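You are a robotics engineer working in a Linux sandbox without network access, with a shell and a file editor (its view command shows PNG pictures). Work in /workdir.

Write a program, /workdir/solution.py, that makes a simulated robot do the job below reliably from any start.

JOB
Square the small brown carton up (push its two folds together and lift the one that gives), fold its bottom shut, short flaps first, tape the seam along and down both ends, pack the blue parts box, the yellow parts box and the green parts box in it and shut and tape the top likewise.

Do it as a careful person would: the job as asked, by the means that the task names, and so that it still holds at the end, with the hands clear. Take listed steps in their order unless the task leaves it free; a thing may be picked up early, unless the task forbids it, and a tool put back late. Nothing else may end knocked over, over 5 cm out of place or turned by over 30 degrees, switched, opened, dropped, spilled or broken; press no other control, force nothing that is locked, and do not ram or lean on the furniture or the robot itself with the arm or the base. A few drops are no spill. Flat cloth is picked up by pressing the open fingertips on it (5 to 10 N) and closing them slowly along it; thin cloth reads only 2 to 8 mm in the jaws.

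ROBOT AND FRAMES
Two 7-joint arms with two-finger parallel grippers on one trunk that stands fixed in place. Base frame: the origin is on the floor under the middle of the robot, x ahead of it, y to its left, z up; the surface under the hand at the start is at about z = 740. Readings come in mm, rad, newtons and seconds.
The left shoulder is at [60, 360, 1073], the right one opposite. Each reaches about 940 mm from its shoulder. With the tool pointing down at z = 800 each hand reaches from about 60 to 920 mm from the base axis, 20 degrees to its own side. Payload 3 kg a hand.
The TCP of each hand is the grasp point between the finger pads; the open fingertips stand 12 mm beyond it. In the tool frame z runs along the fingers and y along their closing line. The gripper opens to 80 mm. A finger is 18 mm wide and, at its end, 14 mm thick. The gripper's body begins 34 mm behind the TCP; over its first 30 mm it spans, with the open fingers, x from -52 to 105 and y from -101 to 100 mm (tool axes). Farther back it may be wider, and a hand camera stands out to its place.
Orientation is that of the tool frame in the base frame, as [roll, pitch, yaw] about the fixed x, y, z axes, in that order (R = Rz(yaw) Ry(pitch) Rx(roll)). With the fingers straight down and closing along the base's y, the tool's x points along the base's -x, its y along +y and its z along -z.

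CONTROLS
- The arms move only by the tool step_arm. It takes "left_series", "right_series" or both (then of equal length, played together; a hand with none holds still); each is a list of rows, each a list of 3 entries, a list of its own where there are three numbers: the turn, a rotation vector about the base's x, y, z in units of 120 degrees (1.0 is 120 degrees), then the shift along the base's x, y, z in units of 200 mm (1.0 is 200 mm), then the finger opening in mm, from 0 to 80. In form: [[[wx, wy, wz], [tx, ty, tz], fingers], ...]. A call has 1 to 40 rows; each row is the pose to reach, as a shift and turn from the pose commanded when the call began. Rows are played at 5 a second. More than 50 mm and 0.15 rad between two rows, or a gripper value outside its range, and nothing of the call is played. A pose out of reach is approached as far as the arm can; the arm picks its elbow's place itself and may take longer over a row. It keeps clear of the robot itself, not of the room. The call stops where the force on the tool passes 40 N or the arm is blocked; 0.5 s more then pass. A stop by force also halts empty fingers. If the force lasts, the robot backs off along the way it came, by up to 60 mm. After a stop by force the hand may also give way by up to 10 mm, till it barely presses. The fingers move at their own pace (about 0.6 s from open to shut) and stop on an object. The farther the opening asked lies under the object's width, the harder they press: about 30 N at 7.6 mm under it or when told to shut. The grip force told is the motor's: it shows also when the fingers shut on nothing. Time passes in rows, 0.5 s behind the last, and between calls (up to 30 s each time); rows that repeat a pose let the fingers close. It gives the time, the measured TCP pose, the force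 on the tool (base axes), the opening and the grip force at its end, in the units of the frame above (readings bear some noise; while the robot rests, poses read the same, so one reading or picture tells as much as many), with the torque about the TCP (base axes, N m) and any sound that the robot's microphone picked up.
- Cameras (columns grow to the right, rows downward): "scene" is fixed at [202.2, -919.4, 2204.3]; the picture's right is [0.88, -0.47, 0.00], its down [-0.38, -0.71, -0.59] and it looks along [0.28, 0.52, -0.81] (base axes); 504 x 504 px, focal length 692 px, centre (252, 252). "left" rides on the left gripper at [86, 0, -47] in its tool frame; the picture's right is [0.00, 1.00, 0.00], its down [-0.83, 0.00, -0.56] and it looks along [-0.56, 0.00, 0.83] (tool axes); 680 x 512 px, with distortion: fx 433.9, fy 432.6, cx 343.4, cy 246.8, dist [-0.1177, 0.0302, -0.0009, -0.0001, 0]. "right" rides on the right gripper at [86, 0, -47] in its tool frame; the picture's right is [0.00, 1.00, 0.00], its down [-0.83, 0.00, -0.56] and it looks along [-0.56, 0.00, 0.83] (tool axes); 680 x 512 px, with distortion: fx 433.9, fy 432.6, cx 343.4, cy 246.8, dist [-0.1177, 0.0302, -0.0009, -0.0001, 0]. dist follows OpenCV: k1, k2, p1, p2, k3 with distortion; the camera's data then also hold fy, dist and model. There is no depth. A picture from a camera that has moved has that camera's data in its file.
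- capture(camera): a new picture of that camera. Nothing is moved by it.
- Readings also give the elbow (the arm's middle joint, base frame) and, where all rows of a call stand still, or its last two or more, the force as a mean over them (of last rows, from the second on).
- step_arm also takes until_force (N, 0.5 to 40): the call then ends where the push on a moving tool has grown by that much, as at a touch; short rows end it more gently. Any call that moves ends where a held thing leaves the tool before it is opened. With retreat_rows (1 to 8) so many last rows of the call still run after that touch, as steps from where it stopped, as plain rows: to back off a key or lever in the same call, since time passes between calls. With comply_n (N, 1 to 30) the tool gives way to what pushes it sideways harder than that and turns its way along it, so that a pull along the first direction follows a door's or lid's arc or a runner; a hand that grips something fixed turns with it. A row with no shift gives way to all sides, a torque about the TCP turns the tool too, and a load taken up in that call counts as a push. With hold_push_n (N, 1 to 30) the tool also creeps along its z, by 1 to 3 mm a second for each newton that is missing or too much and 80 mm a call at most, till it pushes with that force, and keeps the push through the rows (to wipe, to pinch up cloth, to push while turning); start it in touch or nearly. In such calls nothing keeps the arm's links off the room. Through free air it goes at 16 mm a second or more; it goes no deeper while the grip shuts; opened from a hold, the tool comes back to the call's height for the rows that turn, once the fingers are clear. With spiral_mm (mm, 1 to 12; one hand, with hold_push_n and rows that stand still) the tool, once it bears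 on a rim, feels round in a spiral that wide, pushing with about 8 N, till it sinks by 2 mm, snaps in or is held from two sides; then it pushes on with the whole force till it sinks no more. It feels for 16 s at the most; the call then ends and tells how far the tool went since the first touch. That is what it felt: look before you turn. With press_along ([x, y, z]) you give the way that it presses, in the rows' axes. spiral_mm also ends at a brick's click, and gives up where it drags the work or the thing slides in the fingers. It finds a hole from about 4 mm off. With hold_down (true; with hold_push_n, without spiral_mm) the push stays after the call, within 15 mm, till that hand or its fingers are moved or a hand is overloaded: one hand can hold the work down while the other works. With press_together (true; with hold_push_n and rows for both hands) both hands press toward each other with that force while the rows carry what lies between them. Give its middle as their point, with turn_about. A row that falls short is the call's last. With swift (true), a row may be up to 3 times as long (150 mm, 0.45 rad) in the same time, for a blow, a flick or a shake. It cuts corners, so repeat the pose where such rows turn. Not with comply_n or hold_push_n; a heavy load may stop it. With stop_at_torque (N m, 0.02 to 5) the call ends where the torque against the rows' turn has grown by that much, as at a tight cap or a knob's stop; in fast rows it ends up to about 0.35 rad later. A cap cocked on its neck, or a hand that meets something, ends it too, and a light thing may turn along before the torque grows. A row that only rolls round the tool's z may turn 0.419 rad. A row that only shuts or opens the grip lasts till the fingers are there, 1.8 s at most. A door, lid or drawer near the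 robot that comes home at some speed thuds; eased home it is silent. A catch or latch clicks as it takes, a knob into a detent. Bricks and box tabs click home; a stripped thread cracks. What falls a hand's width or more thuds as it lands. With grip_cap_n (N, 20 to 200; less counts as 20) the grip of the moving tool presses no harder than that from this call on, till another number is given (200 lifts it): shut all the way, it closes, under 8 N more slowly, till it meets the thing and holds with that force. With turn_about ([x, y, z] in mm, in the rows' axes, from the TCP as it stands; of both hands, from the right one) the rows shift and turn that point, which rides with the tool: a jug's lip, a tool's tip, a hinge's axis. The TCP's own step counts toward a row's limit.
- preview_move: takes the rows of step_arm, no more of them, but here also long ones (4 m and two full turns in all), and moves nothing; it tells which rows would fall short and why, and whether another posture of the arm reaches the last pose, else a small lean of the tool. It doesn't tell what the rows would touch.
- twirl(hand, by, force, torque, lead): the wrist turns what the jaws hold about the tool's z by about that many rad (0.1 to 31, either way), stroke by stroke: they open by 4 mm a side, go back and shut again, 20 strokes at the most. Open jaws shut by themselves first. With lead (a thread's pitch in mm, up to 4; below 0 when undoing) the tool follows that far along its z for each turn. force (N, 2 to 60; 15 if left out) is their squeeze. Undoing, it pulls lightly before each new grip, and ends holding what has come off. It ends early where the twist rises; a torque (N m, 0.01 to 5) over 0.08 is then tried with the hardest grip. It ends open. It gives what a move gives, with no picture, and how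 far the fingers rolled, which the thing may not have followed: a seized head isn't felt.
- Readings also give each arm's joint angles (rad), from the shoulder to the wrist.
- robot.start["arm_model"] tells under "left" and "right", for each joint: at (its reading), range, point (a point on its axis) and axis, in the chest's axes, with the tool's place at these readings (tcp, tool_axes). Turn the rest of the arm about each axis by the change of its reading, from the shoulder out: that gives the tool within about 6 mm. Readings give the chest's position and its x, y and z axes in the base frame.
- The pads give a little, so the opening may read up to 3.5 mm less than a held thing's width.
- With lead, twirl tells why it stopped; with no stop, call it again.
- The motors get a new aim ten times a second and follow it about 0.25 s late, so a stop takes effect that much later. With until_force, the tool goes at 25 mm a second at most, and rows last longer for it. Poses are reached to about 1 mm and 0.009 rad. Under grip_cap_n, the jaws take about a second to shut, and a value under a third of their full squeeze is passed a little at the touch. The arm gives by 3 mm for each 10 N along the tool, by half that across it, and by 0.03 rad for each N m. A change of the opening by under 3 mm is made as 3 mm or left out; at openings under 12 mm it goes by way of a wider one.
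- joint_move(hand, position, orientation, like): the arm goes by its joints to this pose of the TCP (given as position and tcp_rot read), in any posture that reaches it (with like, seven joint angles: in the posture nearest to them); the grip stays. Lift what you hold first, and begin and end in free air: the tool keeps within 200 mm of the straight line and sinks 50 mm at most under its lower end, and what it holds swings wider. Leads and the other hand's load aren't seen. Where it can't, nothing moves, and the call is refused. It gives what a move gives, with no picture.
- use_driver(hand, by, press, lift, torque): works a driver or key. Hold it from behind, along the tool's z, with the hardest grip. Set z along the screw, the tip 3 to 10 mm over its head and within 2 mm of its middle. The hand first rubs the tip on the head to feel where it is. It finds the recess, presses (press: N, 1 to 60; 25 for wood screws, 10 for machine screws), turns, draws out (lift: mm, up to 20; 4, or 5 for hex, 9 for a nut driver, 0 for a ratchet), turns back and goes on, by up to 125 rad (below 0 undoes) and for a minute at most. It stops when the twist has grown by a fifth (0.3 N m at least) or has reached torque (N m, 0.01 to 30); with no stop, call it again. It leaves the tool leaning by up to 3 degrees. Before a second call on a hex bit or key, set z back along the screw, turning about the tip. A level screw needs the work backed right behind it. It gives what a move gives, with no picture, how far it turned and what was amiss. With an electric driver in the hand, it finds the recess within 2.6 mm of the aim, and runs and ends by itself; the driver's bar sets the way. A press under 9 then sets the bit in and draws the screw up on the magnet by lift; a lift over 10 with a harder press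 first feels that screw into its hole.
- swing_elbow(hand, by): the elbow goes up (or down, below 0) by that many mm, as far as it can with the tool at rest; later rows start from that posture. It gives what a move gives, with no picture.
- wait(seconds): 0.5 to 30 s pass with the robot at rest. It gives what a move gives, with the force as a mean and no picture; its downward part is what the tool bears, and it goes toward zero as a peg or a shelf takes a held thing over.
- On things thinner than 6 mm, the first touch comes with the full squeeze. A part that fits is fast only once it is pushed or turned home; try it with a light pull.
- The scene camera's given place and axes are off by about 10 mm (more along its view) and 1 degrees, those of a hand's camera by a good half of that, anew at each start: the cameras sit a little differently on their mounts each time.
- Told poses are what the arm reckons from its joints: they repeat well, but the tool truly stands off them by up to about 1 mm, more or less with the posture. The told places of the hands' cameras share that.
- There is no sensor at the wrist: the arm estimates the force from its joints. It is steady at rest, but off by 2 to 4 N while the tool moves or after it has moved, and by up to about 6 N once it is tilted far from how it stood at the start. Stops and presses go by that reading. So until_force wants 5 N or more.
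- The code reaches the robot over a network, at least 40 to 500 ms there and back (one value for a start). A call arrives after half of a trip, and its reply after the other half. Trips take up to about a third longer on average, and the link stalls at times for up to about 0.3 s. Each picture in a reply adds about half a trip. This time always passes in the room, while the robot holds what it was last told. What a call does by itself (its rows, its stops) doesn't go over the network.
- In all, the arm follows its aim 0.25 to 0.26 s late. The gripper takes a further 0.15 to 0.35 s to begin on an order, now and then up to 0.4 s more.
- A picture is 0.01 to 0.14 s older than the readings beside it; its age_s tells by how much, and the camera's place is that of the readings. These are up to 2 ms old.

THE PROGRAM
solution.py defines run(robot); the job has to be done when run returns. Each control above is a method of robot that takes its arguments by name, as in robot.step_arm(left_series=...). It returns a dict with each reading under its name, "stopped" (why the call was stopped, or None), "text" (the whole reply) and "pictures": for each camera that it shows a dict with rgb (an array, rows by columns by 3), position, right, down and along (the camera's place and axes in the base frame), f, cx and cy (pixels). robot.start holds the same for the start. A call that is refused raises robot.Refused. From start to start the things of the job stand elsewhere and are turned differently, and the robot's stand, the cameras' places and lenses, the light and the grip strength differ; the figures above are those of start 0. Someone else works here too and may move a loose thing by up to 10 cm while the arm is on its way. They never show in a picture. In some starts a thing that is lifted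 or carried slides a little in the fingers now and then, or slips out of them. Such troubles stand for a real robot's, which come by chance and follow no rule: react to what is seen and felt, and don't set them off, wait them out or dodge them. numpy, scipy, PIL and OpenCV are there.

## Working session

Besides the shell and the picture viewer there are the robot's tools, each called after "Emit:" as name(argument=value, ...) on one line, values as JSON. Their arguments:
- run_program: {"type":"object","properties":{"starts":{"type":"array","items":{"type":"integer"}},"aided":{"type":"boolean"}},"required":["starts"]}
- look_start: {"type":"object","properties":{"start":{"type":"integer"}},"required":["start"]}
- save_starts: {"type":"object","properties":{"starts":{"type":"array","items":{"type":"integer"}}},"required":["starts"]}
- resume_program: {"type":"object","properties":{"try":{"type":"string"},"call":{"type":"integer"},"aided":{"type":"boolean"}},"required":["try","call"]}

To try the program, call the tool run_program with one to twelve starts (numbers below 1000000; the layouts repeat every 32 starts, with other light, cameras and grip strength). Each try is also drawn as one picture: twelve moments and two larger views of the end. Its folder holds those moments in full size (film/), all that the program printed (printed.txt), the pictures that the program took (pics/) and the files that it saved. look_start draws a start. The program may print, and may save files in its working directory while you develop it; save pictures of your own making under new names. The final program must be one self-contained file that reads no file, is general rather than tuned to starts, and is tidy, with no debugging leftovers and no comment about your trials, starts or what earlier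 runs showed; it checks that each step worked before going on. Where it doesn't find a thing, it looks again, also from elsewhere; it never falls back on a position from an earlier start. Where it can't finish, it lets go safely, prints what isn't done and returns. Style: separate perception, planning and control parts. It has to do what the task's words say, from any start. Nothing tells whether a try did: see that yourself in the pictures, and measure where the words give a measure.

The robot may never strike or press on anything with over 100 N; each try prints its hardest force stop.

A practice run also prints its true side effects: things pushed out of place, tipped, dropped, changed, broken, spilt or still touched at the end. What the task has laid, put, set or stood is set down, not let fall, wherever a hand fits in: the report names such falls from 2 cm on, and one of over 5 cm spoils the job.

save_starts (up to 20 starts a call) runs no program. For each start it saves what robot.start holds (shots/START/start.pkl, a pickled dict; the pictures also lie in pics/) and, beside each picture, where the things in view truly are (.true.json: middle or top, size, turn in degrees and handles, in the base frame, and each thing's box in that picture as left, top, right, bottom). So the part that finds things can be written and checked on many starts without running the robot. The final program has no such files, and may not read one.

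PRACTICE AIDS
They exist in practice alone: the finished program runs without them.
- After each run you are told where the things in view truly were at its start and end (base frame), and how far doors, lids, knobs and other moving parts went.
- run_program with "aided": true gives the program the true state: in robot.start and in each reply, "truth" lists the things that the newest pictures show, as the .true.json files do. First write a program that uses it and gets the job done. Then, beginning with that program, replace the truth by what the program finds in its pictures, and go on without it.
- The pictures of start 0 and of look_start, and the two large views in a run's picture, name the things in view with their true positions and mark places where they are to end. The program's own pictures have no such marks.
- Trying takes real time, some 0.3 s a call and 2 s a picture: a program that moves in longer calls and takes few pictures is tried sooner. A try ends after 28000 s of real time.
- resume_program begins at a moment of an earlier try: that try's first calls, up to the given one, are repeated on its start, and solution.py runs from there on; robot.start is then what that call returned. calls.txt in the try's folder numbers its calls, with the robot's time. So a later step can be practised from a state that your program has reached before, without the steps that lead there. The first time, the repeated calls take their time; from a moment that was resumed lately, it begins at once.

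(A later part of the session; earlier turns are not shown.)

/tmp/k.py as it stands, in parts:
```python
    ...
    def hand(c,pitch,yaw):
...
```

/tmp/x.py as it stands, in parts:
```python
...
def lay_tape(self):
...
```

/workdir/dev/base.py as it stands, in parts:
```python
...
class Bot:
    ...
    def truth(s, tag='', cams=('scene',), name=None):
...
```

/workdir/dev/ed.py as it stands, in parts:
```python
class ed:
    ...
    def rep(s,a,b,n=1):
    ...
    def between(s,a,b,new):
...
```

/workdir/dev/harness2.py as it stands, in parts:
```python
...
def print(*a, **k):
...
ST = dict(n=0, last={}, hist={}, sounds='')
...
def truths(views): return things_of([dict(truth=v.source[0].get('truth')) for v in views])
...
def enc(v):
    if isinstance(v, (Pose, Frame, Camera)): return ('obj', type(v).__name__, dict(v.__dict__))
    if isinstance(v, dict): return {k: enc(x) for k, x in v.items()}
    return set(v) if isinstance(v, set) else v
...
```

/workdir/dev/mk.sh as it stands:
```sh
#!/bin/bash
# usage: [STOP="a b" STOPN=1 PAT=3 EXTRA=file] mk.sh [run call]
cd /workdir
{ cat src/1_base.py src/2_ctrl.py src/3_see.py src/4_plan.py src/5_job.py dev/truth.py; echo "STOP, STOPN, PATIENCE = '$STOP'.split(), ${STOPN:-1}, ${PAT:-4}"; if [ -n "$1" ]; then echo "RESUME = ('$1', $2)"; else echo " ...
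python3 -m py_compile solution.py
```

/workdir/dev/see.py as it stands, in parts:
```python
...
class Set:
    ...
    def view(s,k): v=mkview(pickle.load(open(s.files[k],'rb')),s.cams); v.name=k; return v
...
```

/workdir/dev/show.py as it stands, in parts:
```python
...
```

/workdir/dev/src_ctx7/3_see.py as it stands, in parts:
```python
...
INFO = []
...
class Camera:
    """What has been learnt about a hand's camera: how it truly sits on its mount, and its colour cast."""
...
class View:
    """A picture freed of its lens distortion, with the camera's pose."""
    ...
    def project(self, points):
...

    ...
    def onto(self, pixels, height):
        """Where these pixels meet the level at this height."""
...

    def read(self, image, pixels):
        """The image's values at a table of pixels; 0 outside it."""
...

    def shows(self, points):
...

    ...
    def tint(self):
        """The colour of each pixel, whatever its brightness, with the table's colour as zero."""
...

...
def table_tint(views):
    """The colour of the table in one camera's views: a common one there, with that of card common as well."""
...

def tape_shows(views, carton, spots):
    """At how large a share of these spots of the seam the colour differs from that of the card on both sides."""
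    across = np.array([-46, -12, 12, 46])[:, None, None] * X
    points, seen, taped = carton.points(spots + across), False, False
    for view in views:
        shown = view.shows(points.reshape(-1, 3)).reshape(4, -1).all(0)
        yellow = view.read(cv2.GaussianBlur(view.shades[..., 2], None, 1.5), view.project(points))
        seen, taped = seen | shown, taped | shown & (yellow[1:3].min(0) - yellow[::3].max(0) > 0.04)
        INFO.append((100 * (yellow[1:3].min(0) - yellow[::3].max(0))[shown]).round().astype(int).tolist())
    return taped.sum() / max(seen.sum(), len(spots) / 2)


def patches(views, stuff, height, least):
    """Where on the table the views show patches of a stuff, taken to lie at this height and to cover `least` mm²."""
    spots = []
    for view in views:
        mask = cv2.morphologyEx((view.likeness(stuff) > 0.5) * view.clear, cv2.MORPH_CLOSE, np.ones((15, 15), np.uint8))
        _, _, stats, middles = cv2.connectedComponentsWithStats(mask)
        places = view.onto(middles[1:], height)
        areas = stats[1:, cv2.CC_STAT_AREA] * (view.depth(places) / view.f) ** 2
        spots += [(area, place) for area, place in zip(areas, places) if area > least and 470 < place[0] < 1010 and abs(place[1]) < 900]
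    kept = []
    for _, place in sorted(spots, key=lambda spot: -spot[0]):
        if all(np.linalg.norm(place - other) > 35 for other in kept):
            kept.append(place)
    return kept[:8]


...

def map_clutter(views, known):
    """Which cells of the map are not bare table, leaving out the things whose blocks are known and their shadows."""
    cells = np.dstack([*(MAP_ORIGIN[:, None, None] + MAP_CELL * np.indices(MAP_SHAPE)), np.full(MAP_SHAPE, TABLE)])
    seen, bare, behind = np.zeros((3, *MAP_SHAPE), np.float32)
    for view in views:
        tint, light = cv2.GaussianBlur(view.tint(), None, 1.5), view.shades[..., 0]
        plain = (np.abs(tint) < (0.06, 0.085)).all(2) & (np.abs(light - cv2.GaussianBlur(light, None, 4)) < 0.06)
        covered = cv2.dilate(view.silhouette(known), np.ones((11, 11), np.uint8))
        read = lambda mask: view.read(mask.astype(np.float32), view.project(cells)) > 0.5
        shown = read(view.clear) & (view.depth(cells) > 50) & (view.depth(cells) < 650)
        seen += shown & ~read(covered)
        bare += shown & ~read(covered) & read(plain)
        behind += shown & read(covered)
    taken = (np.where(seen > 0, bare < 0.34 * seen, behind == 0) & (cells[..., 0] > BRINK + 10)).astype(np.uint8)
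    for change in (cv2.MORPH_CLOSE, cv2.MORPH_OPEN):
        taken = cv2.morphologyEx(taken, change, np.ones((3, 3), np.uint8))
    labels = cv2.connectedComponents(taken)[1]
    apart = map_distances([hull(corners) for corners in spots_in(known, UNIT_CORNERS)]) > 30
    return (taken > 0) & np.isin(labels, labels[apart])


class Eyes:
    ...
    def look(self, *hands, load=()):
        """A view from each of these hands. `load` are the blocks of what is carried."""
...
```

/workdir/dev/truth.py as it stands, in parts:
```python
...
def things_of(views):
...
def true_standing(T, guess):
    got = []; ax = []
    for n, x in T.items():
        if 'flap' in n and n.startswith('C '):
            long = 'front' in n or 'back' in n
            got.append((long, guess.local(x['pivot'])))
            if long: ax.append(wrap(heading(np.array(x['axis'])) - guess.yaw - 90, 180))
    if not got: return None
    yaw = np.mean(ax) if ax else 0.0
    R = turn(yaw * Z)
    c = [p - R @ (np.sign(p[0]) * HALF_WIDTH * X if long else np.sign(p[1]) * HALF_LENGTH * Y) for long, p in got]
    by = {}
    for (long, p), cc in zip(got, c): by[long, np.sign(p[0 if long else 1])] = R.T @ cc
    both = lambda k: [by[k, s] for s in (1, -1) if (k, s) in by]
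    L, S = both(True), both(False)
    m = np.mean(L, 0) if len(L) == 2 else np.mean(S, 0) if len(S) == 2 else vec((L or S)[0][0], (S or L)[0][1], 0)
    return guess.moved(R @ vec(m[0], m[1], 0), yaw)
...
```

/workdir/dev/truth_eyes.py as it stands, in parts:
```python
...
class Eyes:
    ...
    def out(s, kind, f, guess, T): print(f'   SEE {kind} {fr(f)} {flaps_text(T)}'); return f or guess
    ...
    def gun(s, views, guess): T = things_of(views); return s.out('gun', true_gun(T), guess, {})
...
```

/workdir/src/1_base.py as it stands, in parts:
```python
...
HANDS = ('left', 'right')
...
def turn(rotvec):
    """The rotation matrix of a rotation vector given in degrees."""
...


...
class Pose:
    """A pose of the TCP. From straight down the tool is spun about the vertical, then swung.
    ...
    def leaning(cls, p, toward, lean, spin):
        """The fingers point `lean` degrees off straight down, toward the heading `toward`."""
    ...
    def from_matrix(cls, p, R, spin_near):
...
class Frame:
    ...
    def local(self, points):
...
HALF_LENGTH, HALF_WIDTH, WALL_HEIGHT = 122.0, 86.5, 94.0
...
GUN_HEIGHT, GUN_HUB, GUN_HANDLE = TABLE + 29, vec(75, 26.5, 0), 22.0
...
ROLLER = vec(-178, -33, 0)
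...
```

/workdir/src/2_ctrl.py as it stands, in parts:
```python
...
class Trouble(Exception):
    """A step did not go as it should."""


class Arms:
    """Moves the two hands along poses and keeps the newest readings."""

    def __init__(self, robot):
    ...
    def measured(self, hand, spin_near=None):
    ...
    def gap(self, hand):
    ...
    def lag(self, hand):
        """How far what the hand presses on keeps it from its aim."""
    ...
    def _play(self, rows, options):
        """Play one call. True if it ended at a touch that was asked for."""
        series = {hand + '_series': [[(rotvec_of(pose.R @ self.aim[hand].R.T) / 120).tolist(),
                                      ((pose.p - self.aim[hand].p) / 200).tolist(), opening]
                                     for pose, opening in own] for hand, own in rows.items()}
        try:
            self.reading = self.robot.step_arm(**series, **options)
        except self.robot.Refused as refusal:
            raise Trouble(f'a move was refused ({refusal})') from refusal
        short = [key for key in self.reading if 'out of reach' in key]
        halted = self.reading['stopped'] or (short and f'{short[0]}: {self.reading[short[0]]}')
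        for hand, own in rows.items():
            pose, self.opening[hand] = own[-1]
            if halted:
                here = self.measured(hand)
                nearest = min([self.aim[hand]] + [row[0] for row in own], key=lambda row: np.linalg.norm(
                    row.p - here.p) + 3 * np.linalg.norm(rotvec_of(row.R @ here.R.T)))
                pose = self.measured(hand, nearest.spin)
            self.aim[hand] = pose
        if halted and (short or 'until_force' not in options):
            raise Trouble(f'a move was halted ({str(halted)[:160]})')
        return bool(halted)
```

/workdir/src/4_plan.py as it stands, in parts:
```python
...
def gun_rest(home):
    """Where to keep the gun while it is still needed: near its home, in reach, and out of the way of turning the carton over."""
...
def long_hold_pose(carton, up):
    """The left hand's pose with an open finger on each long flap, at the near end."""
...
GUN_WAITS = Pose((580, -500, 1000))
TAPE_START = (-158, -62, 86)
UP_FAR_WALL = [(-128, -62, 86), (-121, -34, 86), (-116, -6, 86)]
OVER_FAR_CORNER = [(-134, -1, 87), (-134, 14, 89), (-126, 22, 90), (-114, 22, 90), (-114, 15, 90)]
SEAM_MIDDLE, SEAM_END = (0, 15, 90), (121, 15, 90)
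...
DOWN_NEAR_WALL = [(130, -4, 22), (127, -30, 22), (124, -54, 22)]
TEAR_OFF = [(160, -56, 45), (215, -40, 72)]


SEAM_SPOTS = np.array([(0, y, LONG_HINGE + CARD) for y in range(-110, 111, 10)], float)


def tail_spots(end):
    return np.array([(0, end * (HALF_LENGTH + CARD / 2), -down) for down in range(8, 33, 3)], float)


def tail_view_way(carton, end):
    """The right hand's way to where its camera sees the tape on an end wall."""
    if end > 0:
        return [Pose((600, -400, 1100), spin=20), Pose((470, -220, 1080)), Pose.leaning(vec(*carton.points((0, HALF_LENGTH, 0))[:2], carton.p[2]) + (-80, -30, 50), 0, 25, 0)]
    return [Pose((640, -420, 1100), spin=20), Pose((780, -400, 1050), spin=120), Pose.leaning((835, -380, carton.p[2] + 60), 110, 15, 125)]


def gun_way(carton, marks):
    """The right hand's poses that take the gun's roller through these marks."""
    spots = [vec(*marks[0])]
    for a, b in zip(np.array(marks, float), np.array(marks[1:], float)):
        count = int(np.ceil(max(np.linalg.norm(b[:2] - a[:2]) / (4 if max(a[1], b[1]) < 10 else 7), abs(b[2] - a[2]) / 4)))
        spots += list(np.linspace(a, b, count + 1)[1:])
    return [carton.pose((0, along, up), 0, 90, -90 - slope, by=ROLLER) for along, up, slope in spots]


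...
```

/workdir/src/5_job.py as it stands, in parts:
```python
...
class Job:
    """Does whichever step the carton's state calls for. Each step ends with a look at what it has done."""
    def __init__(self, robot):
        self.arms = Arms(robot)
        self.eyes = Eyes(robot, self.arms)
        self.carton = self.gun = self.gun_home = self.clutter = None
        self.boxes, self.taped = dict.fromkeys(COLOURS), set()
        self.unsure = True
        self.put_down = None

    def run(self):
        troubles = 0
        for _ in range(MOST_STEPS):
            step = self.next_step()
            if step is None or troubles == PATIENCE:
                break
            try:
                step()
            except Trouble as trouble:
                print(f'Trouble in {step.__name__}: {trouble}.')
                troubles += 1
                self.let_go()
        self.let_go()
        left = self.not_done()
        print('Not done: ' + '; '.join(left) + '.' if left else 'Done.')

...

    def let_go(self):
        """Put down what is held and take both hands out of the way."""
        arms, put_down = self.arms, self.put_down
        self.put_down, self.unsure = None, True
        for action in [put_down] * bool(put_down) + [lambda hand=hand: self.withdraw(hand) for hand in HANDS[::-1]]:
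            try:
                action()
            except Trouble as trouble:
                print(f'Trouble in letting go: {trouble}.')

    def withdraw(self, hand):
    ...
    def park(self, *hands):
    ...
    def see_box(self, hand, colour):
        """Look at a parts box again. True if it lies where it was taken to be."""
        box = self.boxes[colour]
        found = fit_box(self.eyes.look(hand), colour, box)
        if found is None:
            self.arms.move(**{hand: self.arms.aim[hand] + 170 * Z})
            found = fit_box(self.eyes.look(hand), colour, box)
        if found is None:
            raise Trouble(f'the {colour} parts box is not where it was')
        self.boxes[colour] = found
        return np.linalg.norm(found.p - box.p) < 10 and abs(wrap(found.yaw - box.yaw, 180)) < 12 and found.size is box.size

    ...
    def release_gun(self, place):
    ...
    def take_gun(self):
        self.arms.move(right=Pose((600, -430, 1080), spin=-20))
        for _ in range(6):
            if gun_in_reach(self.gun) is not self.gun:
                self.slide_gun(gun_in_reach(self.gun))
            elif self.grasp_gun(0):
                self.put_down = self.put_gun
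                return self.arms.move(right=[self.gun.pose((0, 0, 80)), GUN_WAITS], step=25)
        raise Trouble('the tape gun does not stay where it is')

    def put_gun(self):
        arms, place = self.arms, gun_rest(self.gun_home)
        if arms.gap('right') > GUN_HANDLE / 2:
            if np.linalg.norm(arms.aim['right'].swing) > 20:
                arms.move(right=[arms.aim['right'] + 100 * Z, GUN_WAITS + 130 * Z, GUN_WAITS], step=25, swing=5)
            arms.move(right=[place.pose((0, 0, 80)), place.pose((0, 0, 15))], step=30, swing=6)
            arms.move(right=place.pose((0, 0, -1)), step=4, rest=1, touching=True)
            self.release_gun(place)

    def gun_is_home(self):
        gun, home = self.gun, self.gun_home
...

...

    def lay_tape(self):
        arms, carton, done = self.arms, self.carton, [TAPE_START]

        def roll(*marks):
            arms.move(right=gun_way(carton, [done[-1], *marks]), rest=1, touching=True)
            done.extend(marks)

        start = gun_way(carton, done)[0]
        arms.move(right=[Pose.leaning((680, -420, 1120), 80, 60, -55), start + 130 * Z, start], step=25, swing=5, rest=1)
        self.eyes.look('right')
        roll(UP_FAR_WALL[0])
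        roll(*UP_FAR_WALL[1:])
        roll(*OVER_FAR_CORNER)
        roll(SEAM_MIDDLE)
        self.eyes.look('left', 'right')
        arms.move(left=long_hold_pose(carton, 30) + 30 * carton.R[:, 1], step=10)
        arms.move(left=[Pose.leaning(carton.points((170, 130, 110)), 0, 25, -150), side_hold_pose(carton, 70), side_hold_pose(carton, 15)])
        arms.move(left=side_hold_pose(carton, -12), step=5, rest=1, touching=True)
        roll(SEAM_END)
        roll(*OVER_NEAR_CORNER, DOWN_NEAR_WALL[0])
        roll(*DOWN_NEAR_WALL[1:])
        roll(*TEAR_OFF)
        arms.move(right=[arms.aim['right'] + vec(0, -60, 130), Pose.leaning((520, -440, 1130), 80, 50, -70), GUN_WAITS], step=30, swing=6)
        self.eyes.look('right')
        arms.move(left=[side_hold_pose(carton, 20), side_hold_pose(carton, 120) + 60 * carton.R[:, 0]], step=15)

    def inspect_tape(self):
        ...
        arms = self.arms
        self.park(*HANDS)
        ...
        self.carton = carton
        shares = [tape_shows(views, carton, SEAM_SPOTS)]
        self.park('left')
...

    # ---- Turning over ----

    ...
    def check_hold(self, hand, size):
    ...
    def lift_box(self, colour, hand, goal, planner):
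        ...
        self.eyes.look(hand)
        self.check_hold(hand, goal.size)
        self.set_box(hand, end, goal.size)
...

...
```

View /tmp/m.png

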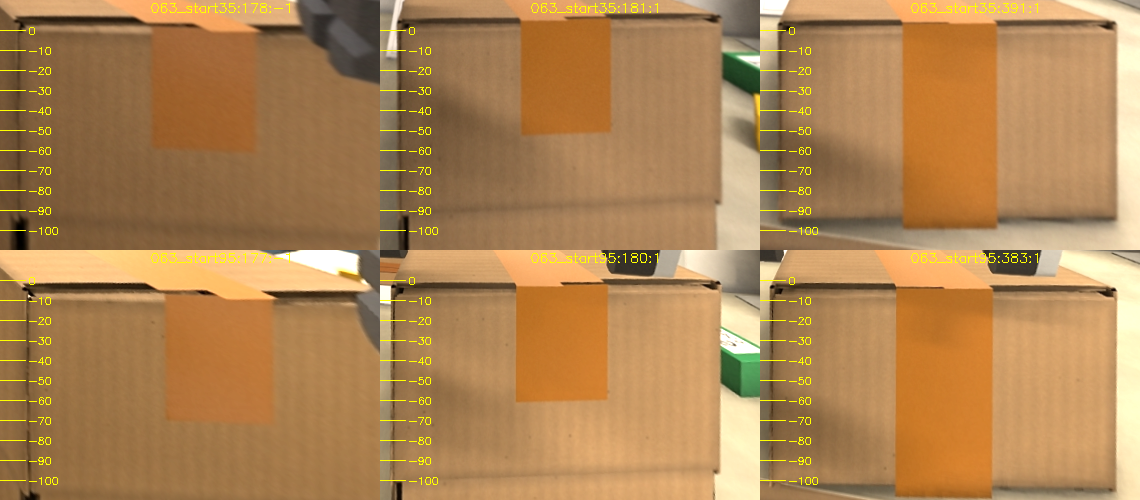

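```bash
cd /workdir; cp -r src dev/src_ctx8; cat > dev/test_slide.py <<'E'
import sys,glob,pickle
for f in ('1_base','2_ctrl','3_see'): exec(compile(open(f'/workdir/src/{f}.py').read(),f,'exec'))
exec(open('/workdir/dev/truth.py').read())
def load(f,cam):
    x=pickle.load(open(f,'rb')); v=View(x['pic'],cam,x['way']); r=x['reading']
    pose=Pose.from_matrix(r['right_position'],Rotation.from_euler('xyz',r['right_tcp_rot']).as_matrix(),0)
    g=things_of([x]).get('red tape gun')
    if g is None: return v,pose,None
    c,h=[(np.array(p,float)-pose.p)@pose.R for p in (g['centre'],g['handles'][0])]
    return v,pose,(np.degrees(np.arctan2(c[2]-h[2],h[0]-c[0])),h[2]+(c[2]-h[2])*h[0]/(h[0]-c[0]))
ROWS=np.arange(50,371,20)
def widths(view):
    red=cv2.GaussianBlur(view.tint()[...,0],None,1.5)[ROWS]>0.38
    m=view.SIZE[0]//2
    return np.cumprod(red[:,m:],1).sum(1)+np.cumprod(red[:,m-1::-1],1).sum(1)
for d in sorted(glob.glob('/workdir/runs/06[123]*')):
    fs=sorted(glob.glob(d+'/v0[01]*lookround*_r.pkl'))[:6]
    cam=Camera(); V=[load(f,cam)[0] for f in fs]
    if not V: continue
    cam.cast=table_tint(V)
    S=[load(f,cam) for f in sorted(glob.glob(d+'/v*laytape_r.pkl'))]
    if len(S)<3: continue
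    v0,p0,t0=S[2]; w0=widths(v0); out=[]
    pts=(v0.onto(np.column_stack([np.full(len(ROWS),v0.centre[0]),ROWS]),p0.p[2]+9)-p0.p)@p0.R; eye=(v0.p-p0.p)@p0.R
    for v,p,t in S[:9]:
        q=eye+(pts-eye)*(w0/widths(v))[:,None]; k=np.polyfit(q[:,0],q[:,2]+9,1); res=np.abs(np.polyval(k,q[:,0])-q[:,2]-9).max()
        out.append(f'{-np.degrees(np.arctan(k[0])):.1f},{k[1]:.1f}({t[0]-t0[0]:.1f},{t[1]-t0[1]:.1f})' + (f'r{res:.1f}' if res>.3 else '') if t and t0 else '?')
    print(d[-4:],w0[[0,-1]],*out)
print(pts[[0,-1]])
E
python3 dev/test_slide.py
```

```text
rt41 [403 250] -0.4,1.0(-0.1,0.2) -0.9,0.6(-0.6,-0.1) -0.2,-0.0(0.0,0.0) -0.8,-0.8(-0.3,-0.8) -0.5,-0.6(0.2,-1.1) 0.4,-1.2(0.6,-1.5)
rt51 [253 159] 0.0,-0.0(0.1,0.4) -0.3,-0.3(0.5,-0.1) -0.2,-0.0(0.0,0.0) -0.0,0.8(0.7,1.1)r0.3 0.4,1.3(0.5,1.0) 1.0,1.6(0.8,1.0)r0.4
rt57 [315 198] 0.2,0.7(0.4,1.5) -0.2,0.3(0.2,0.8) -0.1,0.0(0.0,0.0)
rt66 [377 235] -0.2,-0.5(-0.0,-0.1)r0.4 -0.4,-0.7(0.3,0.3)r0.4 -0.1,0.0(0.0,0.0) 0.5,0.2(0.5,0.5) 0.6,0.2(0.2,-0.1) 0.9,0.1(0.6,-0.5)
rt69 [347 217] -0.3,-0.6(1.1,0.1)r0.4 -0.0,-0.1(0.8,0.0) -0.3,-0.0(0.0,0.0) 0.1,-1.0(0.3,-0.4)r1.2 -0.1,-1.2(1.1,-0.4) 0.4,-0.8(0.6,-0.7)
rt80 [368 228] -0.2,0.4(0.2,-0.8) -0.4,0.3(0.3,-0.7) -0.1,0.0(0.0,0.0) -0.5,1.5(0.1,0.7) -0.4,1.8(-0.2,-0.2) -0.1,1.5(0.0,0.6)
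t100 [256 163] -0.2,-0.2(0.1,-0.0)r0.3 0.3,0.3(-0.5,-0.4) 0.1,-0.0(0.0,0.0) 4.3,0.2(4.0,-0.3) 4.4,0.3(3.3,-0.9) 7.2,0.3(7.0,-0.6) 0.6,0.3(-0.3,-0.4) 0.5,0.2(-0.0,0.1)r0.3 0.9,0.3(0.2,-0.5)
rt35 [278 174] -0.1,0.2(0.3,0.4)r0.4 -0.2,0.1(0.3,0.2)r0.4 -0.1,-0.0(0.0,0.0) 0.2,0.6(0.1,0.3)r0.5 0.3,0.8(0.3,0.3)r0.4 0.4,0.6(0.1,0.7) -0.1,-0.1(0.6,0.1)r0.5 -0.0,0.0(0.2,-0.1)r0.5 0.2,0.0(-0.1,0.2)
rt75 [289 180] -0.5,-0.7(-0.4,0.1)r0.5 -0.1,-0.2(0.1,-0.6) -0.2,-0.0(0.0,0.0) -0.3,-0.2(-0.0,0.6) -0.3,-0.3(-0.4,-0.8) 0.3,0.3(0.0,-0.6)
rt77 [286 178] -0.1,-0.0(0.6,0.6) -0.2,-0.2(0.6,0.7)r0.3 -0.1,-0.0(0.0,0.0) -0.4,-0.3(0.2,-0.3)r0.3 -0.4,-0.3(0.1,-0.4) 1.9,-0.4(2.5,-0.4)
rt85 [335 208] -1.0,-0.7(0.3,-0.1) -1.0,-0.5(-0.1,0.2)r0.3 -0.5,0.0(0.0,0.0) -0.5,-1.6(0.4,-1.0) -0.5,-1.7(0.5,-1.2) 0.7,-1.4(1.6,-1.5)
rt90 [307 194] -0.2,0.5(0.3,-0.0)r0.4 -0.7,0.0(-0.2,-0.2)r0.3 -0.3,0.0(0.0,0.0) -0.3,1.9(0.3,1.4)r0.5 0.0,2.2(0.4,1.2)r0.3 0.5,2.1(0.9,2.0)
rt94 [251 157] -0.7,0.1(-0.3,0.4) -1.0,-0.2(-0.5,0.3)r0.4 -0.3,0.0(0.0,0.0) 5.0,-0.2(5.1,0.2) 5.1,0.0(5.9,-0.3) 10.0,0.8(9.3,0.3) -0.3,-1.4(0.5,-1.5)r0.5 -0.3,-1.2(0.1,-1.0) -0.0,-1.0(0.3,-1.6)
rt95 [242 152] -0.8,-0.6(0.2,-0.4)r0.3 -1.3,-1.1(0.1,-0.5)r0.7 -0.4,-0.0(0.0,0.0) -0.4,0.8(0.1,0.6) -0.6,0.6(0.1,0.9)r0.4 0.4,1.6(0.3,1.1)
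[[82.5  0.9 -8.4]
 [48.3  1.  -8.7]]
```

```bash
cd /workdir; cat dev/ed.py; python3 - <<'E'
import sys; sys.path.insert(0,'dev')
from ed import ed
with ed('2_ctrl') as f:
    f.rep('''    """A step did not go as it should."""
''','''    """A step did not go as it should."""


class Slip(Trouble):
    """What was held has left the fingers."""
''')
    f.rep('''        if halted and (short or''','''        if halted and 'left the tool' in halted:
            raise Slip('the held thing has slipped out')
        if halted and (short or''')
    f.rep("({str(halted)[:160]})","({halted[:160]})")
with ed('3_see') as f:
    f.between('def tape_shows(','def patches(','''def tape_shows(views, carton, spots):
    """Whether the colour at all these spots of the seam is that of tape, between card on both sides."""
    across = np.array([-46, -12, 12, 46])[:, None, None] * X
    points, seen, taped = carton.points(spots + across), False, False
    for view in views:
        shown = view.shows(points.reshape(-1, 3)).reshape(4, -1).all(0)
        yellow = view.read(cv2.GaussianBlur(view.shades[..., 2], None, 1.5), view.project(points))
        seen, taped = seen | shown, taped | shown & (yellow[1:3].min(0) - yellow[::3].max(0) > 0.1)
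        INFO.append((100 * (yellow[1:3].min(0) - yellow[::3].max(0))[shown]).round().astype(int).tolist())
    return seen.mean() > 0.6 and taped[seen].all()


''')
    f.rep('def map_clutter(','''HANDLE_ROWS, HANDLE_BRIM = np.arange(70, 371, 20), -9.0


def handle_widths(view):
    """How many pixels wide the held gun's handle is in some rows of that hand's view."""
    red, middle = cv2.GaussianBlur(view.tint()[..., 0], None, 1.5)[HANDLE_ROWS] > 0.38, view.SIZE[0] // 2
    return sum(np.cumprod(half, 1).sum(1) for half in (red[:, middle:], red[:, middle - 1::-1]))


def gun_sag(view, hand, widths):
    """By what angle and how far the gun has sagged since its handle showed these widths: it looks wider where it has come nearer."""
    now = handle_widths(view)
    whole = (now > 60) & (now < 600)
    if whole.sum() < 5:
        raise Trouble('the tape gun does not sit right in the fingers')
    eye = (view.p - hand.p) @ hand.R
    rays = view.rays(np.column_stack([np.full(len(now), view.centre[0]), HANDLE_ROWS])[whole]) @ view.R.T @ hand.R
    brim = eye + rays * (HANDLE_BRIM - eye[2]) / rays[:, 2:] * (widths[whole] / now[whole])[:, None]
    slope, height = np.polyfit(brim[:, 0], brim[:, 2], 1)
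    return -np.degrees(np.arctan(slope)), height - HANDLE_BRIM


def map_clutter(''')
with ed('4_plan') as f:
    f.rep('''TEAR_OFF = [(160, -56, 45), (215, -40, 72)]

''','''TEAR_OFF = [(160, -56, 45), (215, -40, 72)]
# How far the arm gives when the roller bears on the seam as it should.
SEAM_GIVE = 5.6


class GunHold:
    """How the gun sits in the right hand: how wide its handle looked when it was taken, its sag and its shift."""

    def __init__(self, widths, along):
        self.widths, self.sag, self.shift = widths, 0.0, along * X

    def hand_poses(self, *poses):
        """The poses that bring the gun to where these would, if it sat just as it should."""
        axes = [pose.R @ turn(-self.sag * Y) for pose in poses]
        return [Pose.from_matrix(pose.p - R @ self.shift, R, pose.spin) for pose, R in zip(poses, axes)]

''')
    f.rep('range(8, 33, 3)','range(8, 45, 4)')
    f.between('def tail_view_way(','def gun_way(','''def tail_view_way(carton, end):
    """The right hand's way to where its camera sees the tape on an end wall."""
    if end > 0:
        return [Pose((600, -400, 1100), spin=20), Pose((470, -220, 1080)), carton.pose((-16, HALF_LENGTH + 84, 50), -80, 25, -80)]
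    return [Pose((640, -380, 1100), spin=40), carton.pose((0, -HALF_LENGTH, 140), spin=90), carton.pose((0, -HALF_LENGTH, 36), spin=90)]


''')
with ed('5_job') as f:
    f.rep("self.carton = self.gun = self.gun_home = self.clutter = None","self.carton = self.gun = self.gun_home = self.gun_hold = self.clutter = None")
    f.rep('''                troubles += 1
                self.let_go()''','''                troubles += 1
                self.let_go(holding=not isinstance(trouble, Slip))''')
    f.rep('''    def let_go(self):
        """Put down what is held and take both hands out of the way."""
        arms, put_down = self.arms, self.put_down
        self.put_down, self.unsure = None, True
        for action in [put_down] * bool(put_down) + [lambda hand=hand: self.withdraw(hand) for hand in HANDS[::-1]]:''','''    def let_go(self, holding=True):
        """Put down what is held and take both hands out of the way."""
        put_down, self.put_down, self.unsure = self.put_down, None, True
        for action in [put_down] * bool(holding and put_down) + [lambda hand=hand: self.withdraw(hand) for hand in HANDS[::-1]]:''')
    f.rep('''                self.put_down = self.put_gun
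                return''','''                along = self.gun.local(self.arms.measured('right').p)[0]
                self.gun_hold, self.put_down = GunHold(handle_widths(*self.eyes.look('right')), along), self.put_gun
                return''')
    f.between('    def put_gun(self):','    def gun_is_home(','''    def see_gun_hold(self):
        hold = self.gun_hold
        hold.sag, hold.shift[2] = gun_sag(*self.eyes.look('right'), self.arms.measured('right'), hold.widths)

    def put_gun(self):
        arms, place = self.arms, gun_rest(self.gun_home)
        over = lambda *heights: self.gun_hold.hand_poses(*[place.pose((0, 0, above)) for above in heights])
        if arms.gap('right') > GUN_HANDLE / 2:
            if np.linalg.norm(arms.aim['right'].swing) > 20:
                arms.move(right=[arms.aim['right'] + 100 * Z, GUN_WAITS + 130 * Z, GUN_WAITS], step=25, swing=5)
            arms.move(right=over(80), step=30, swing=6)
            self.put_down = lambda: self.lower_gun(place)
            self.see_gun_hold()
            arms.move(right=over(80, 15), step=30)
            arms.move(right=over(-1), step=4, rest=1, touching=True)
            self.release_gun(place)

    def lower_gun(self, place):
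        self.arms.move(right=place.pose((0, 0, 0)), step=5, touching=True, until_force=10)
        self.release_gun(place)

''')
    f.between('    def lay_tape(self):','        arms.move(left=long_hold_pose(carton, 30)','''    def lay_tape(self):
        arms, carton, hold, done = self.arms, self.carton, self.gun_hold, [TAPE_START]

        def roll(*marks):
            arms.move(right=hold.hand_poses(*gun_way(carton, [done[-1], *marks])), rest=1, touching=True)
            done.extend(marks)

        def bear_down():
            for _ in range(5):
                missing = SEAM_GIVE - arms.lag('right')[2]
                if abs(missing) < 1:
                    return
                hold.shift[0] += missing
                roll()
            raise Trouble('the roller does not bear on the seam')

        start = gun_way(carton, done)[0]
        arms.move(right=[Pose.leaning((680, -420, 1120), 80, 60, -55), start + 130 * Z, start], step=25, swing=5, rest=1)
        self.see_gun_hold()
        roll(UP_FAR_WALL[0])
        roll(*UP_FAR_WALL[1:])
        roll(*OVER_FAR_CORNER)
        bear_down()
        roll(SEAM_MIDDLE)
        bear_down()
''')
    f.rep('''step=30, swing=6)
        self.eyes.look('right')
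''','''step=30, swing=6)
''')
    f.rep('''        self.eyes.look(hand)
        self.check_hold(hand, goal.size)''','''        self.check_hold(hand, goal.size)''')
    f.between("        shares = [tape_shows(","    # ---- Turning over",'''        if not tape_shows(views, carton, SEAM_SPOTS):
            raise Trouble('the tape does not cover the whole seam')
        self.park('left')
        for end in (-1, 1):
            way = tail_view_way(carton, end)
            arms.move(right=way)
            views = self.eyes.look('right')
            arms.move(right=way[-2::-1])
            if not tape_shows(views, carton, tail_spots(end)):
                raise Trouble('the tape does not reach down both ends')

''')
E
cat >> dev/harness2.py <<'E'
@wrapf
def _gun_sag(r, t, view, hand, widths):
    g = truths([view]).get('red tape gun'); tr = ''
    if g:
        c, h = [(np.array(p, float) - hand.p) @ hand.R for p in (g['centre'], g['handles'][0])]
        tr = f'true {np.degrees(np.arctan2(c[2] - h[2], h[0] - c[0])):.1f} {h[2] + (c[2] - h[2]) * h[0] / (h[0] - c[0]):.1f} x{(c[0] + h[0]) / 2 - 7.6:.1f}'
    print(f"    [{ST['n']}] SAG {r[0]:.1f} {r[1]:.1f} x{ST['job'].gun_hold.shift[0]:.1f}", tr)
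E
cat > dev/x4.py <<'E'
_gw = gun_way
def _lay(job):
    arms, carton, hold, done = job.arms, job.carton, job.gun_hold, [TAPE_START]
    old = arms.move
    def move(**k):
        r = k.get('right')
        if isinstance(r, list) and k.get('touching') and len(r) > 6:
            for p in r:
                old(right=p, touching=True)
                m = carton.local(arms.measured('right').points(ROLLER))
                if m[2] < 5: print('STEP', m, arms.reading.get('heard'))
            return
        return old(**k)
    arms.move = move
    _old_lay(job); arms.move = old
_old_lay = Job.lay_tape; Job.lay_tape = _lay
E
grep "== tape_seam" runs/063_start35/log.txt | head -2; EXTRA=dev/x4.py PAT=1 dev/mk.sh 063_start35 $(grep "== tape_seam" runs/063_start35/log.txt | sed -n 2p | sed 's/.*@\([0-9]*\).*/\1/')
```

```text
class ed:
    def __init__(s,name): s.p='/workdir/'+(name if '/' in name else 'src/'+name+'.py'); s.s=open(s.p).read()
    def __enter__(s): return s
    def __exit__(s,t,*a):
        if t is None: open(s.p,'w').write(s.s)
    def rep(s,a,b,n=1):
        assert s.s.count(a)==n,(s.s.count(a),a); s.s=s.s.replace(a,b)
    def between(s,a,b,new):
        i=s.s.index(a); j=s.s.index(b,i) if b else len(s.s); s.s=s.s[:i]+new+s.s[j:]
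== tape_seam @122 t=235
== tape_seam @342 t=739
```

```bash
cd /workdir; python3 - <<'E'
import sys; sys.path.insert(0,'dev')
from ed import ed
with ed('3_see') as f:
    f.rep('''        raise Trouble('the tape gun does not sit right in the fingers')
''','''        return None
''')
    f.rep('''"""By what angle and how far the gun has sagged since its handle showed these widths: it looks wider where it has come nearer."""''',
    '''"""By what angle and how far the gun has sagged since its handle showed these widths, or None.

    The handle looks wider where it has come nearer to the camera.
    """''')
with ed('4_plan') as f:
    f.rep('carton.pose((-16, HALF_LENGTH + 84, 50), -80, 25, -80)','carton.pose((0, HALF_LENGTH + 84, 50), -90, 25, -90)')
with ed('5_job') as f:
    f.between('    def see_gun_hold(self):','    def put_gun(','''    def see_gun_hold(self):
        """See how the gun sits in the fingers by now. False if that cannot be told."""
        hold = self.gun_hold
        found = gun_sag(*self.eyes.look('right'), self.arms.measured('right'), hold.widths)
        if found:
            hold.sag, hold.shift[2] = found
        return bool(found)

''')
    f.rep('''            self.put_down = lambda: self.lower_gun(place)
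''','')
    f.between('    def lower_gun(','    def gun_is_home(','')
    f.rep('''        self.see_gun_hold()
        roll(UP''','''        if not self.see_gun_hold():
            raise Trouble('the tape gun does not sit right in the fingers')
        roll(UP''')
with ed('dev/harness2.py') as f:
    f.rep('SAG {r[0]:.1f} {r[1]:.1f} x','SAG {r and np.array(r)} x')
E
EXTRA=dev/x4.py PAT=1 dev/mk.sh 063_start35 342
```

```text
(no output)
```

Emit:
resume_program(try="runs/063_start35", call=342, aided=true)

```text
start 35: the program ran to its end; ended at 950 s after 184 calls; force stops 0; side effects: none; picture: runs/066_start35/film.png
truly, at the start (base frame, mm): small brown carton middle [657.0, -166.0, 742.0], turned -84.0 degrees; blue parts box middle [619.0, 88.0, 760.0], turned 121.0 degrees; small brown carton inside top [612.0, -170.0, 828.0], turned -84.0 degrees; yellow parts box middle [731.0, 41.0, 760.0], turned -79.0 degrees; green parts box middle [890.0, 118.0, 760.0], turned 169.0 degrees; small brown carton front bottom flap middle [563.0, -175.0, 742.0], turned to 0.0 degrees (shut 90.0, open 0.0); small brown carton left bottom flap middle [564.0, -139.0, 749.0], turned to 0.0 degrees (shut 90.0, open 0.0); small brown carton back bottom flap middle [580.0, -344.0, 752.0], turned to 0.0 degrees (shut 90.0, open 0.0); small brown carton left wall middle [653.0, -131.0, 749.0], turned to 2.0 degrees (shut 90.0, open 0.0); small brown carton back wall middle [673.0, -335.0, 752.0], turned to 178.0 degrees (shut 90.0, open 0.0); small brown carton right bottom flap middle [587.0, -378.0, 745.0], turned to -0.0 degrees (shut 90.0, open 0.0); small brown carton right wall middle [677.0, -370.0, 745.0], turned to 2.0 degrees (shut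 90.0, open 0.0); small brown carton front top flap middle [750.0, -157.0, 742.0], turned to 0.0 degrees (shut 90.0, open 0.0); small brown carton left top flap middle [743.0, -122.0, 749.0], turned to 0.0 degrees (shut 90.0, open 0.0); red button middle [640.0, 280.0, 746.0], turned -90.0 degrees; small brown carton back top flap middle [767.0, -326.0, 752.0], turned to 0.0 degrees (shut 90.0, open 0.0)
truly, at the end (base frame, mm): small brown carton middle [657.0, -298.0, 792.0], turned 169.0 degrees; small brown carton front top flap middle [665.0, -256.0, 843.0], turned to 90.1 degrees (shut 90.0, open 0.0); small brown carton right top flap middle [595.0, -198.0, 839.0], turned to 90.0 degrees (shut 90.0, open 0.0); small brown carton left top flap middle [749.0, -228.0, 839.0], turned to 90.0 degrees (shut 90.0, open 0.0); small brown carton back top flap middle [679.0, -170.0, 843.0], turned to 90.3 degrees (shut 90.0, open 0.0); small brown carton right wall middle [552.0, -190.0, 792.0], turned to 89.2 degrees (shut 90.0, open 0.0); red button middle [640.0, 280.0, 746.0], turned -90.0 degrees; small brown carton left wall middle [792.0, -236.0, 792.0], turned to 89.2 degrees (shut 90.0, open 0.0); small brown carton back wall middle [687.0, -127.0, 792.0], turned to 90.8 degrees (shut 90.0, open 0.0); blue upper shell middle [760.0, 260.0, 750.0], turned 5.0 degrees
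truly, parts that move: small brown carton front bottom flap turns from 90 (shut) to 0 (open) degrees: 0 at the start, -4.3 to 90.3 on the way, 90 at the end; small brown carton left bottom flap turns from 90 (shut) to 0 (open) degrees: 0 at the start, 0 to 116.5 on the way, 89.7 at the end; small brown carton back bottom flap turns from 90 (shut) to 0 (open) degrees: 0 at the start, -3 to 90.3 on the way, 90 at the end; small brown carton left wall turns from 90 (shut) to 0 (open) degrees: 2 at the start, 2 to 89.4 on the way, 89.2 at the end; small brown carton back wall turns from 90 (shut) to 0 (open) degrees: 178 at the start, 90.6 to 178 on the way, 90.8 at the end; small brown carton right bottom flap turns from 90 (shut) to 0 (open) degrees: -0 at the start, -0.3 to 118.7 on the way, 89.7 at the end; small brown carton right wall turns from 90 (shut) to 0 (open) degrees: 2 at the start, 2 to 89.4 on the way, 89.2 at the end; small brown carton front top flap turns from 90 (shut) to 0 (open) degrees: 0 at the start, -4.8 to 90.3 on the way, 90.1 at the end
[526] ! 2062, in _
    pickle.dump(ST['hist'], open('state.pkl', 'wb'))
    ~~~~~~~~~~~^^^^^^^^^^^^^^^^^^^^^^^^^^^^^^^^^^^^^
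_pickle.PicklingError: Can't pickle <class '<run_path>.GunHold'>: import of module '<run_path>' failed
```

```bash
cd /workdir; sed -i 's/isinstance(v, (Pose, Frame, Camera))/isinstance(v, (Pose, Frame, Camera, GunHold))/' dev/harness2.py; grep "STEP" runs/066_start35/log.txt | grep -v None | cut -c1-60 | tr '\n' ';'; echo; grep -v "STEP\|inhand\|move:" runs/066_start35/log.txt | cut -c1-200 | head -50; python3 dev/show.py 066 2 0.8 inspecttape
```

```text
STEP [  -1.6 -134.9  -61.1] rip;STEP [  -2.1 -134.3  -56.9] rip;STEP [  -2.  -132.7  -43.3] snap, rip;STEP [  -2.1 -129.2  -29.3] rip;STEP [  -2.3 -126.9  -11.4] rip;STEP [  0.5 138.9  -6.1] rip;STEP [  1.6 136.4 -13.2] rip;STEP [  1.4 134.6 -31.6] rip;STEP [  1.3 133.3 -41.7] snap, rip;STEP [  1.1 131.9 -52.7] rip;
== tape_seam @342 t=739
  [346] tape_seam:1597 | l lag[-1.9 -2.2 12.1] F[ 2.8 -2.3 26.6] g79.6   
    [348] CARTON see_carton [ 672.5 -212.5  839.6] 79.2 op90.6 [90. 90. 90. 90.] err[ 0.2 -1.   0.1 -0.1] [-0. -0. -0.  0.] (8, 0.93, 1305, 0.86) 0.7s 
    [351] GUN [ 776.5 -625.4  769. ] 8.6 err [-0.8  0.8  0.6] (1.0, 408) 0.1s
    [353] GUN [ 778.8 -625.4  769. ] 8.3 err [1.4 0.5 0.3] (0.99, 210) 0.1s
    HELD takegun red t c[-38.   17.3   0. ] h[55.5 -0.4  0.2] tilt 0 g22.0
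    HELD seegunhold red t c[-38.6  17.8  -0.4] h[55.8  0.5 -0.7] tilt 89 g22.0
    [359] SAG [0.3 0.3] x-0.8 true 0.2 -0.5 x1.0
  [360] roll:1692 | r lag[-0.4 -0.5 -0.1] F[-1.5  0.  -0.3] g22.0   j4=1.10
  [361] roll:1692 | r lag[-0.9 -0.3  0.5] F[-1.3 -0.7 -0.2] g22.0   j4=1.13
  [362] roll:1692 | r lag[-0.4  0.2  1. ] F[-1.5 -0.6 -0.7] g22.0   j4=1.16
  [363] roll:1692 | r lag[-0.5  0.4  1.3] F[-2.   0.  -0.5] g22.0   j4=1.19
  [364] roll:1692 | r lag[-0.1  0.2  0.7] F[-1.9  0.2 -0.5] g22.0   j4=1.21
  [365] roll:1692 | r lag[-0.6  0.2  0.9] F[-1.7 -0.2 -0.7] g22.0   j4=1.24
  [366] roll:1692 | r lag[-0.7 -0.   0.2] F[-1.6 -0.2 -0.4] g22.0   j4=1.26
  [367] roll:1692 | r lag[-0.6 -0.7  0.4] F[-1.7 -3.2 -0.7] g22.0 rip  j4=1.28
  [368] roll:1692 | r lag[-0.2 -1.2  1.6] F[-0.9 -4.4  0. ] g22.0   j4=1.30
  [369] roll:1692 | r lag[-0.2 -1.2  1.6] F[-1.  -4.5  0. ] g22.0   j4=1.30
  [370] roll:1692 | r lag[-0.3 -1.5  1.4] F[-1.3 -5.2 -2. ] g22.0 rip  j4=1.31
  [371] roll:1692 | r lag[-0.2 -1.6  0.9] F[-0.8 -5.2 -2.5] g22.0   j4=1.31
  [372] roll:1692 | r lag[-0.4 -1.6  1.3] F[-1.2 -6.  -2.5] g22.0   j4=1.32
  [373] roll:1692 | r lag[-0.6 -1.6  1.4] F[-1.3 -6.6 -1.7] g22.0   j4=1.33
  [374] roll:1692 | r lag[-0.1 -1.8  1.1] F[-1.9 -6.  -1. ] g22.0 snap, rip  j4=1.33
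  [375] roll:1692 | r lag[-0.6 -0.9  1.3] F[-1.  -6.3  0.2] g22.0   j4=1.35
  [376] roll:1692 | r lag[-0.  -1.9  1.9] F[-1.7 -6.2 -0.7] g22.0   j4=1.35
  [377] roll:1692 | r lag[-0.4 -1.   1.1] F[-1.5 -7.2 -1.2] g22.2   j4=1.36
  [378] roll:1692 | r lag[-0.3 -1.3  1.1] F[-1.4 -7.1 -0.9] g22.2 rip  j4=1.37
  [379] roll:1692 | r lag[ 0.2 -1.2  1.3] F[-0.8 -7.  -1. ] g22.2   j4=1.37
  [380] roll:1692 | r lag[-0.7 -1.5  1.7] F[-1.1 -6.2 -0.6] g22.4   j4=1.38
  [381] roll:1692 | r lag[-0.7 -1.9  1.6] F[-1.2 -7.  -0.8] g22.4   j4=1.38
  [382] roll:1692 | r lag[-0.5 -1.9  1.9] F[-1.9 -6.5 -1. ] g22.4   j4=1.39
  [383] roll:1692 | r lag[-0.6 -2.2  1.5] F[-1.8 -6.9 -2.6] g22.4 rip  j4=1.39
  [384] roll:1692 | r lag[-0.6 -1.9  1.5] F[-2.9 -7.3 -2.5] g22.7   j4=1.40
  [385] roll:1692 | r lag[-0.7 -1.7  1.4] F[-2.6 -7.5 -1.7] g22.7   j4=1.40
  [386] roll:1692 | r lag[-0.7 -1.7  1.4] F[-3.  -7.1 -1.8] g22.7   j4=1.40
  [387] roll:1692 | r lag[-0.5 -0.9  1.7] F[-2.4 -3.6 -1.1] g22.7   j4=1.38
  [388] roll:1692 | r lag[-0.3 -0.1  0.3] F[-2.5 -2.1  0. ] g22.7   j4=1.36
  [389] roll:1692 | r lag[0.  0.2 0.3] F[-2.4 -2.1 -0.5] g22.4   j4=1.34
  [390] roll:1692 | r lag[-0.1  0.1  0.6] F[-2.6 -2.6 -1.1] g22.0   j4=1.31
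  [391] roll:1692 | r lag[-0.   0.6  0.2] F[-2.9 -0.7 -0.4] g22.0   j4=1.29
  [392] roll:1692 | r lag[ 0.2 -0.2  0.7] F[-2.2 -0.5 -0.8] g22.0   j4=1.28
  [393] roll:1692 | r lag[-0.3 -0.4  0.2] F[-1.1 -1.1 -1.7] g22.0   j4=1.26
  [394] roll:1692 | r lag[-0.5  0.2  0.5] F[-0.1 -1.1 -2. ] g22.0   j4=1.25
  [395] roll:1692 | r lag[0.2 0.2 0.2] F[-1.3 -2.1 -1.4] g22.0   j4=1.27
  [396] roll:1692 | r lag[-0.2  0.4  0.5] F[-0.9 -1.6 -1.5] g22.0   j4=1.29
  [397] roll:1692 | r lag[-0.2 -0.3  0.2] F[-2.2 -1.1 -1.6] g22.0   j4=1.32
  [398] roll:1692 | r lag[-0.4  0.4  0.7] F[-0.7 -2.1 -1.2] g22.0   j4=1.36
  [399] roll:1692 | r lag[-0.4 -0.1  3.6] F[-2.1 -2.4  6.8] g22.0 rip  j4=1.36
  [400] roll:1692 | r lag[-0.3 -0.1  5.5] F[-2.2 -2.7 10.6] g22.0   j4=1.36
  [401] roll:1692 | r lag[-0.3 -0.1  5.5] F[-2.4 -2.5 10.6] g22.0   j4=1.36
4 ok
```

View /tmp/m.png

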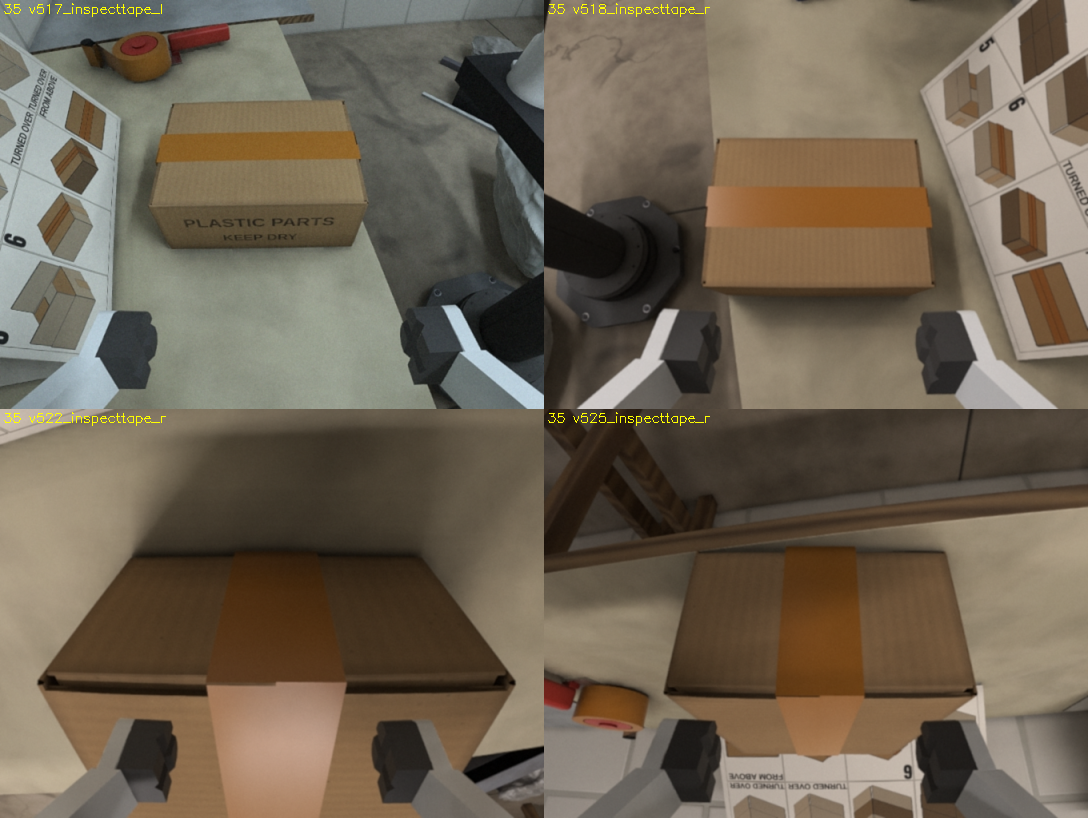

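```bash
cd /workdir; grep "TAPE\|SAG" runs/066_start35/log.txt | cut -c1-200; dev/mk.sh
```

```text
    [359] SAG [0.3 0.3] x-0.8 true 0.2 -0.5 x1.0
    [507] SAG [0.7 0.4] x1.3 true 0.5 0.1 x-0.1
    [518] TAPE 1.00 [51, 53, 52, 55, 54, 55, 55, 53, 54, 53, 53, 53, 53, 53, 54, 52, 53, 52, 52, 52, 52, 49, 52] [42, 43, 44, 46, 47, 47, 47, 48, 48, 47, 46, 45, 42, 39, 36, 32, 28, 24, 19, 12, 7, 1, 
    [523] TAPE 1.00 [16, 19, 22, 23, 26, 28, 31, 32, 31, 32]
    [526] TAPE 1.00 [52, 49, 48, 46, 44, 43, 42, 41, 40, 40]
```

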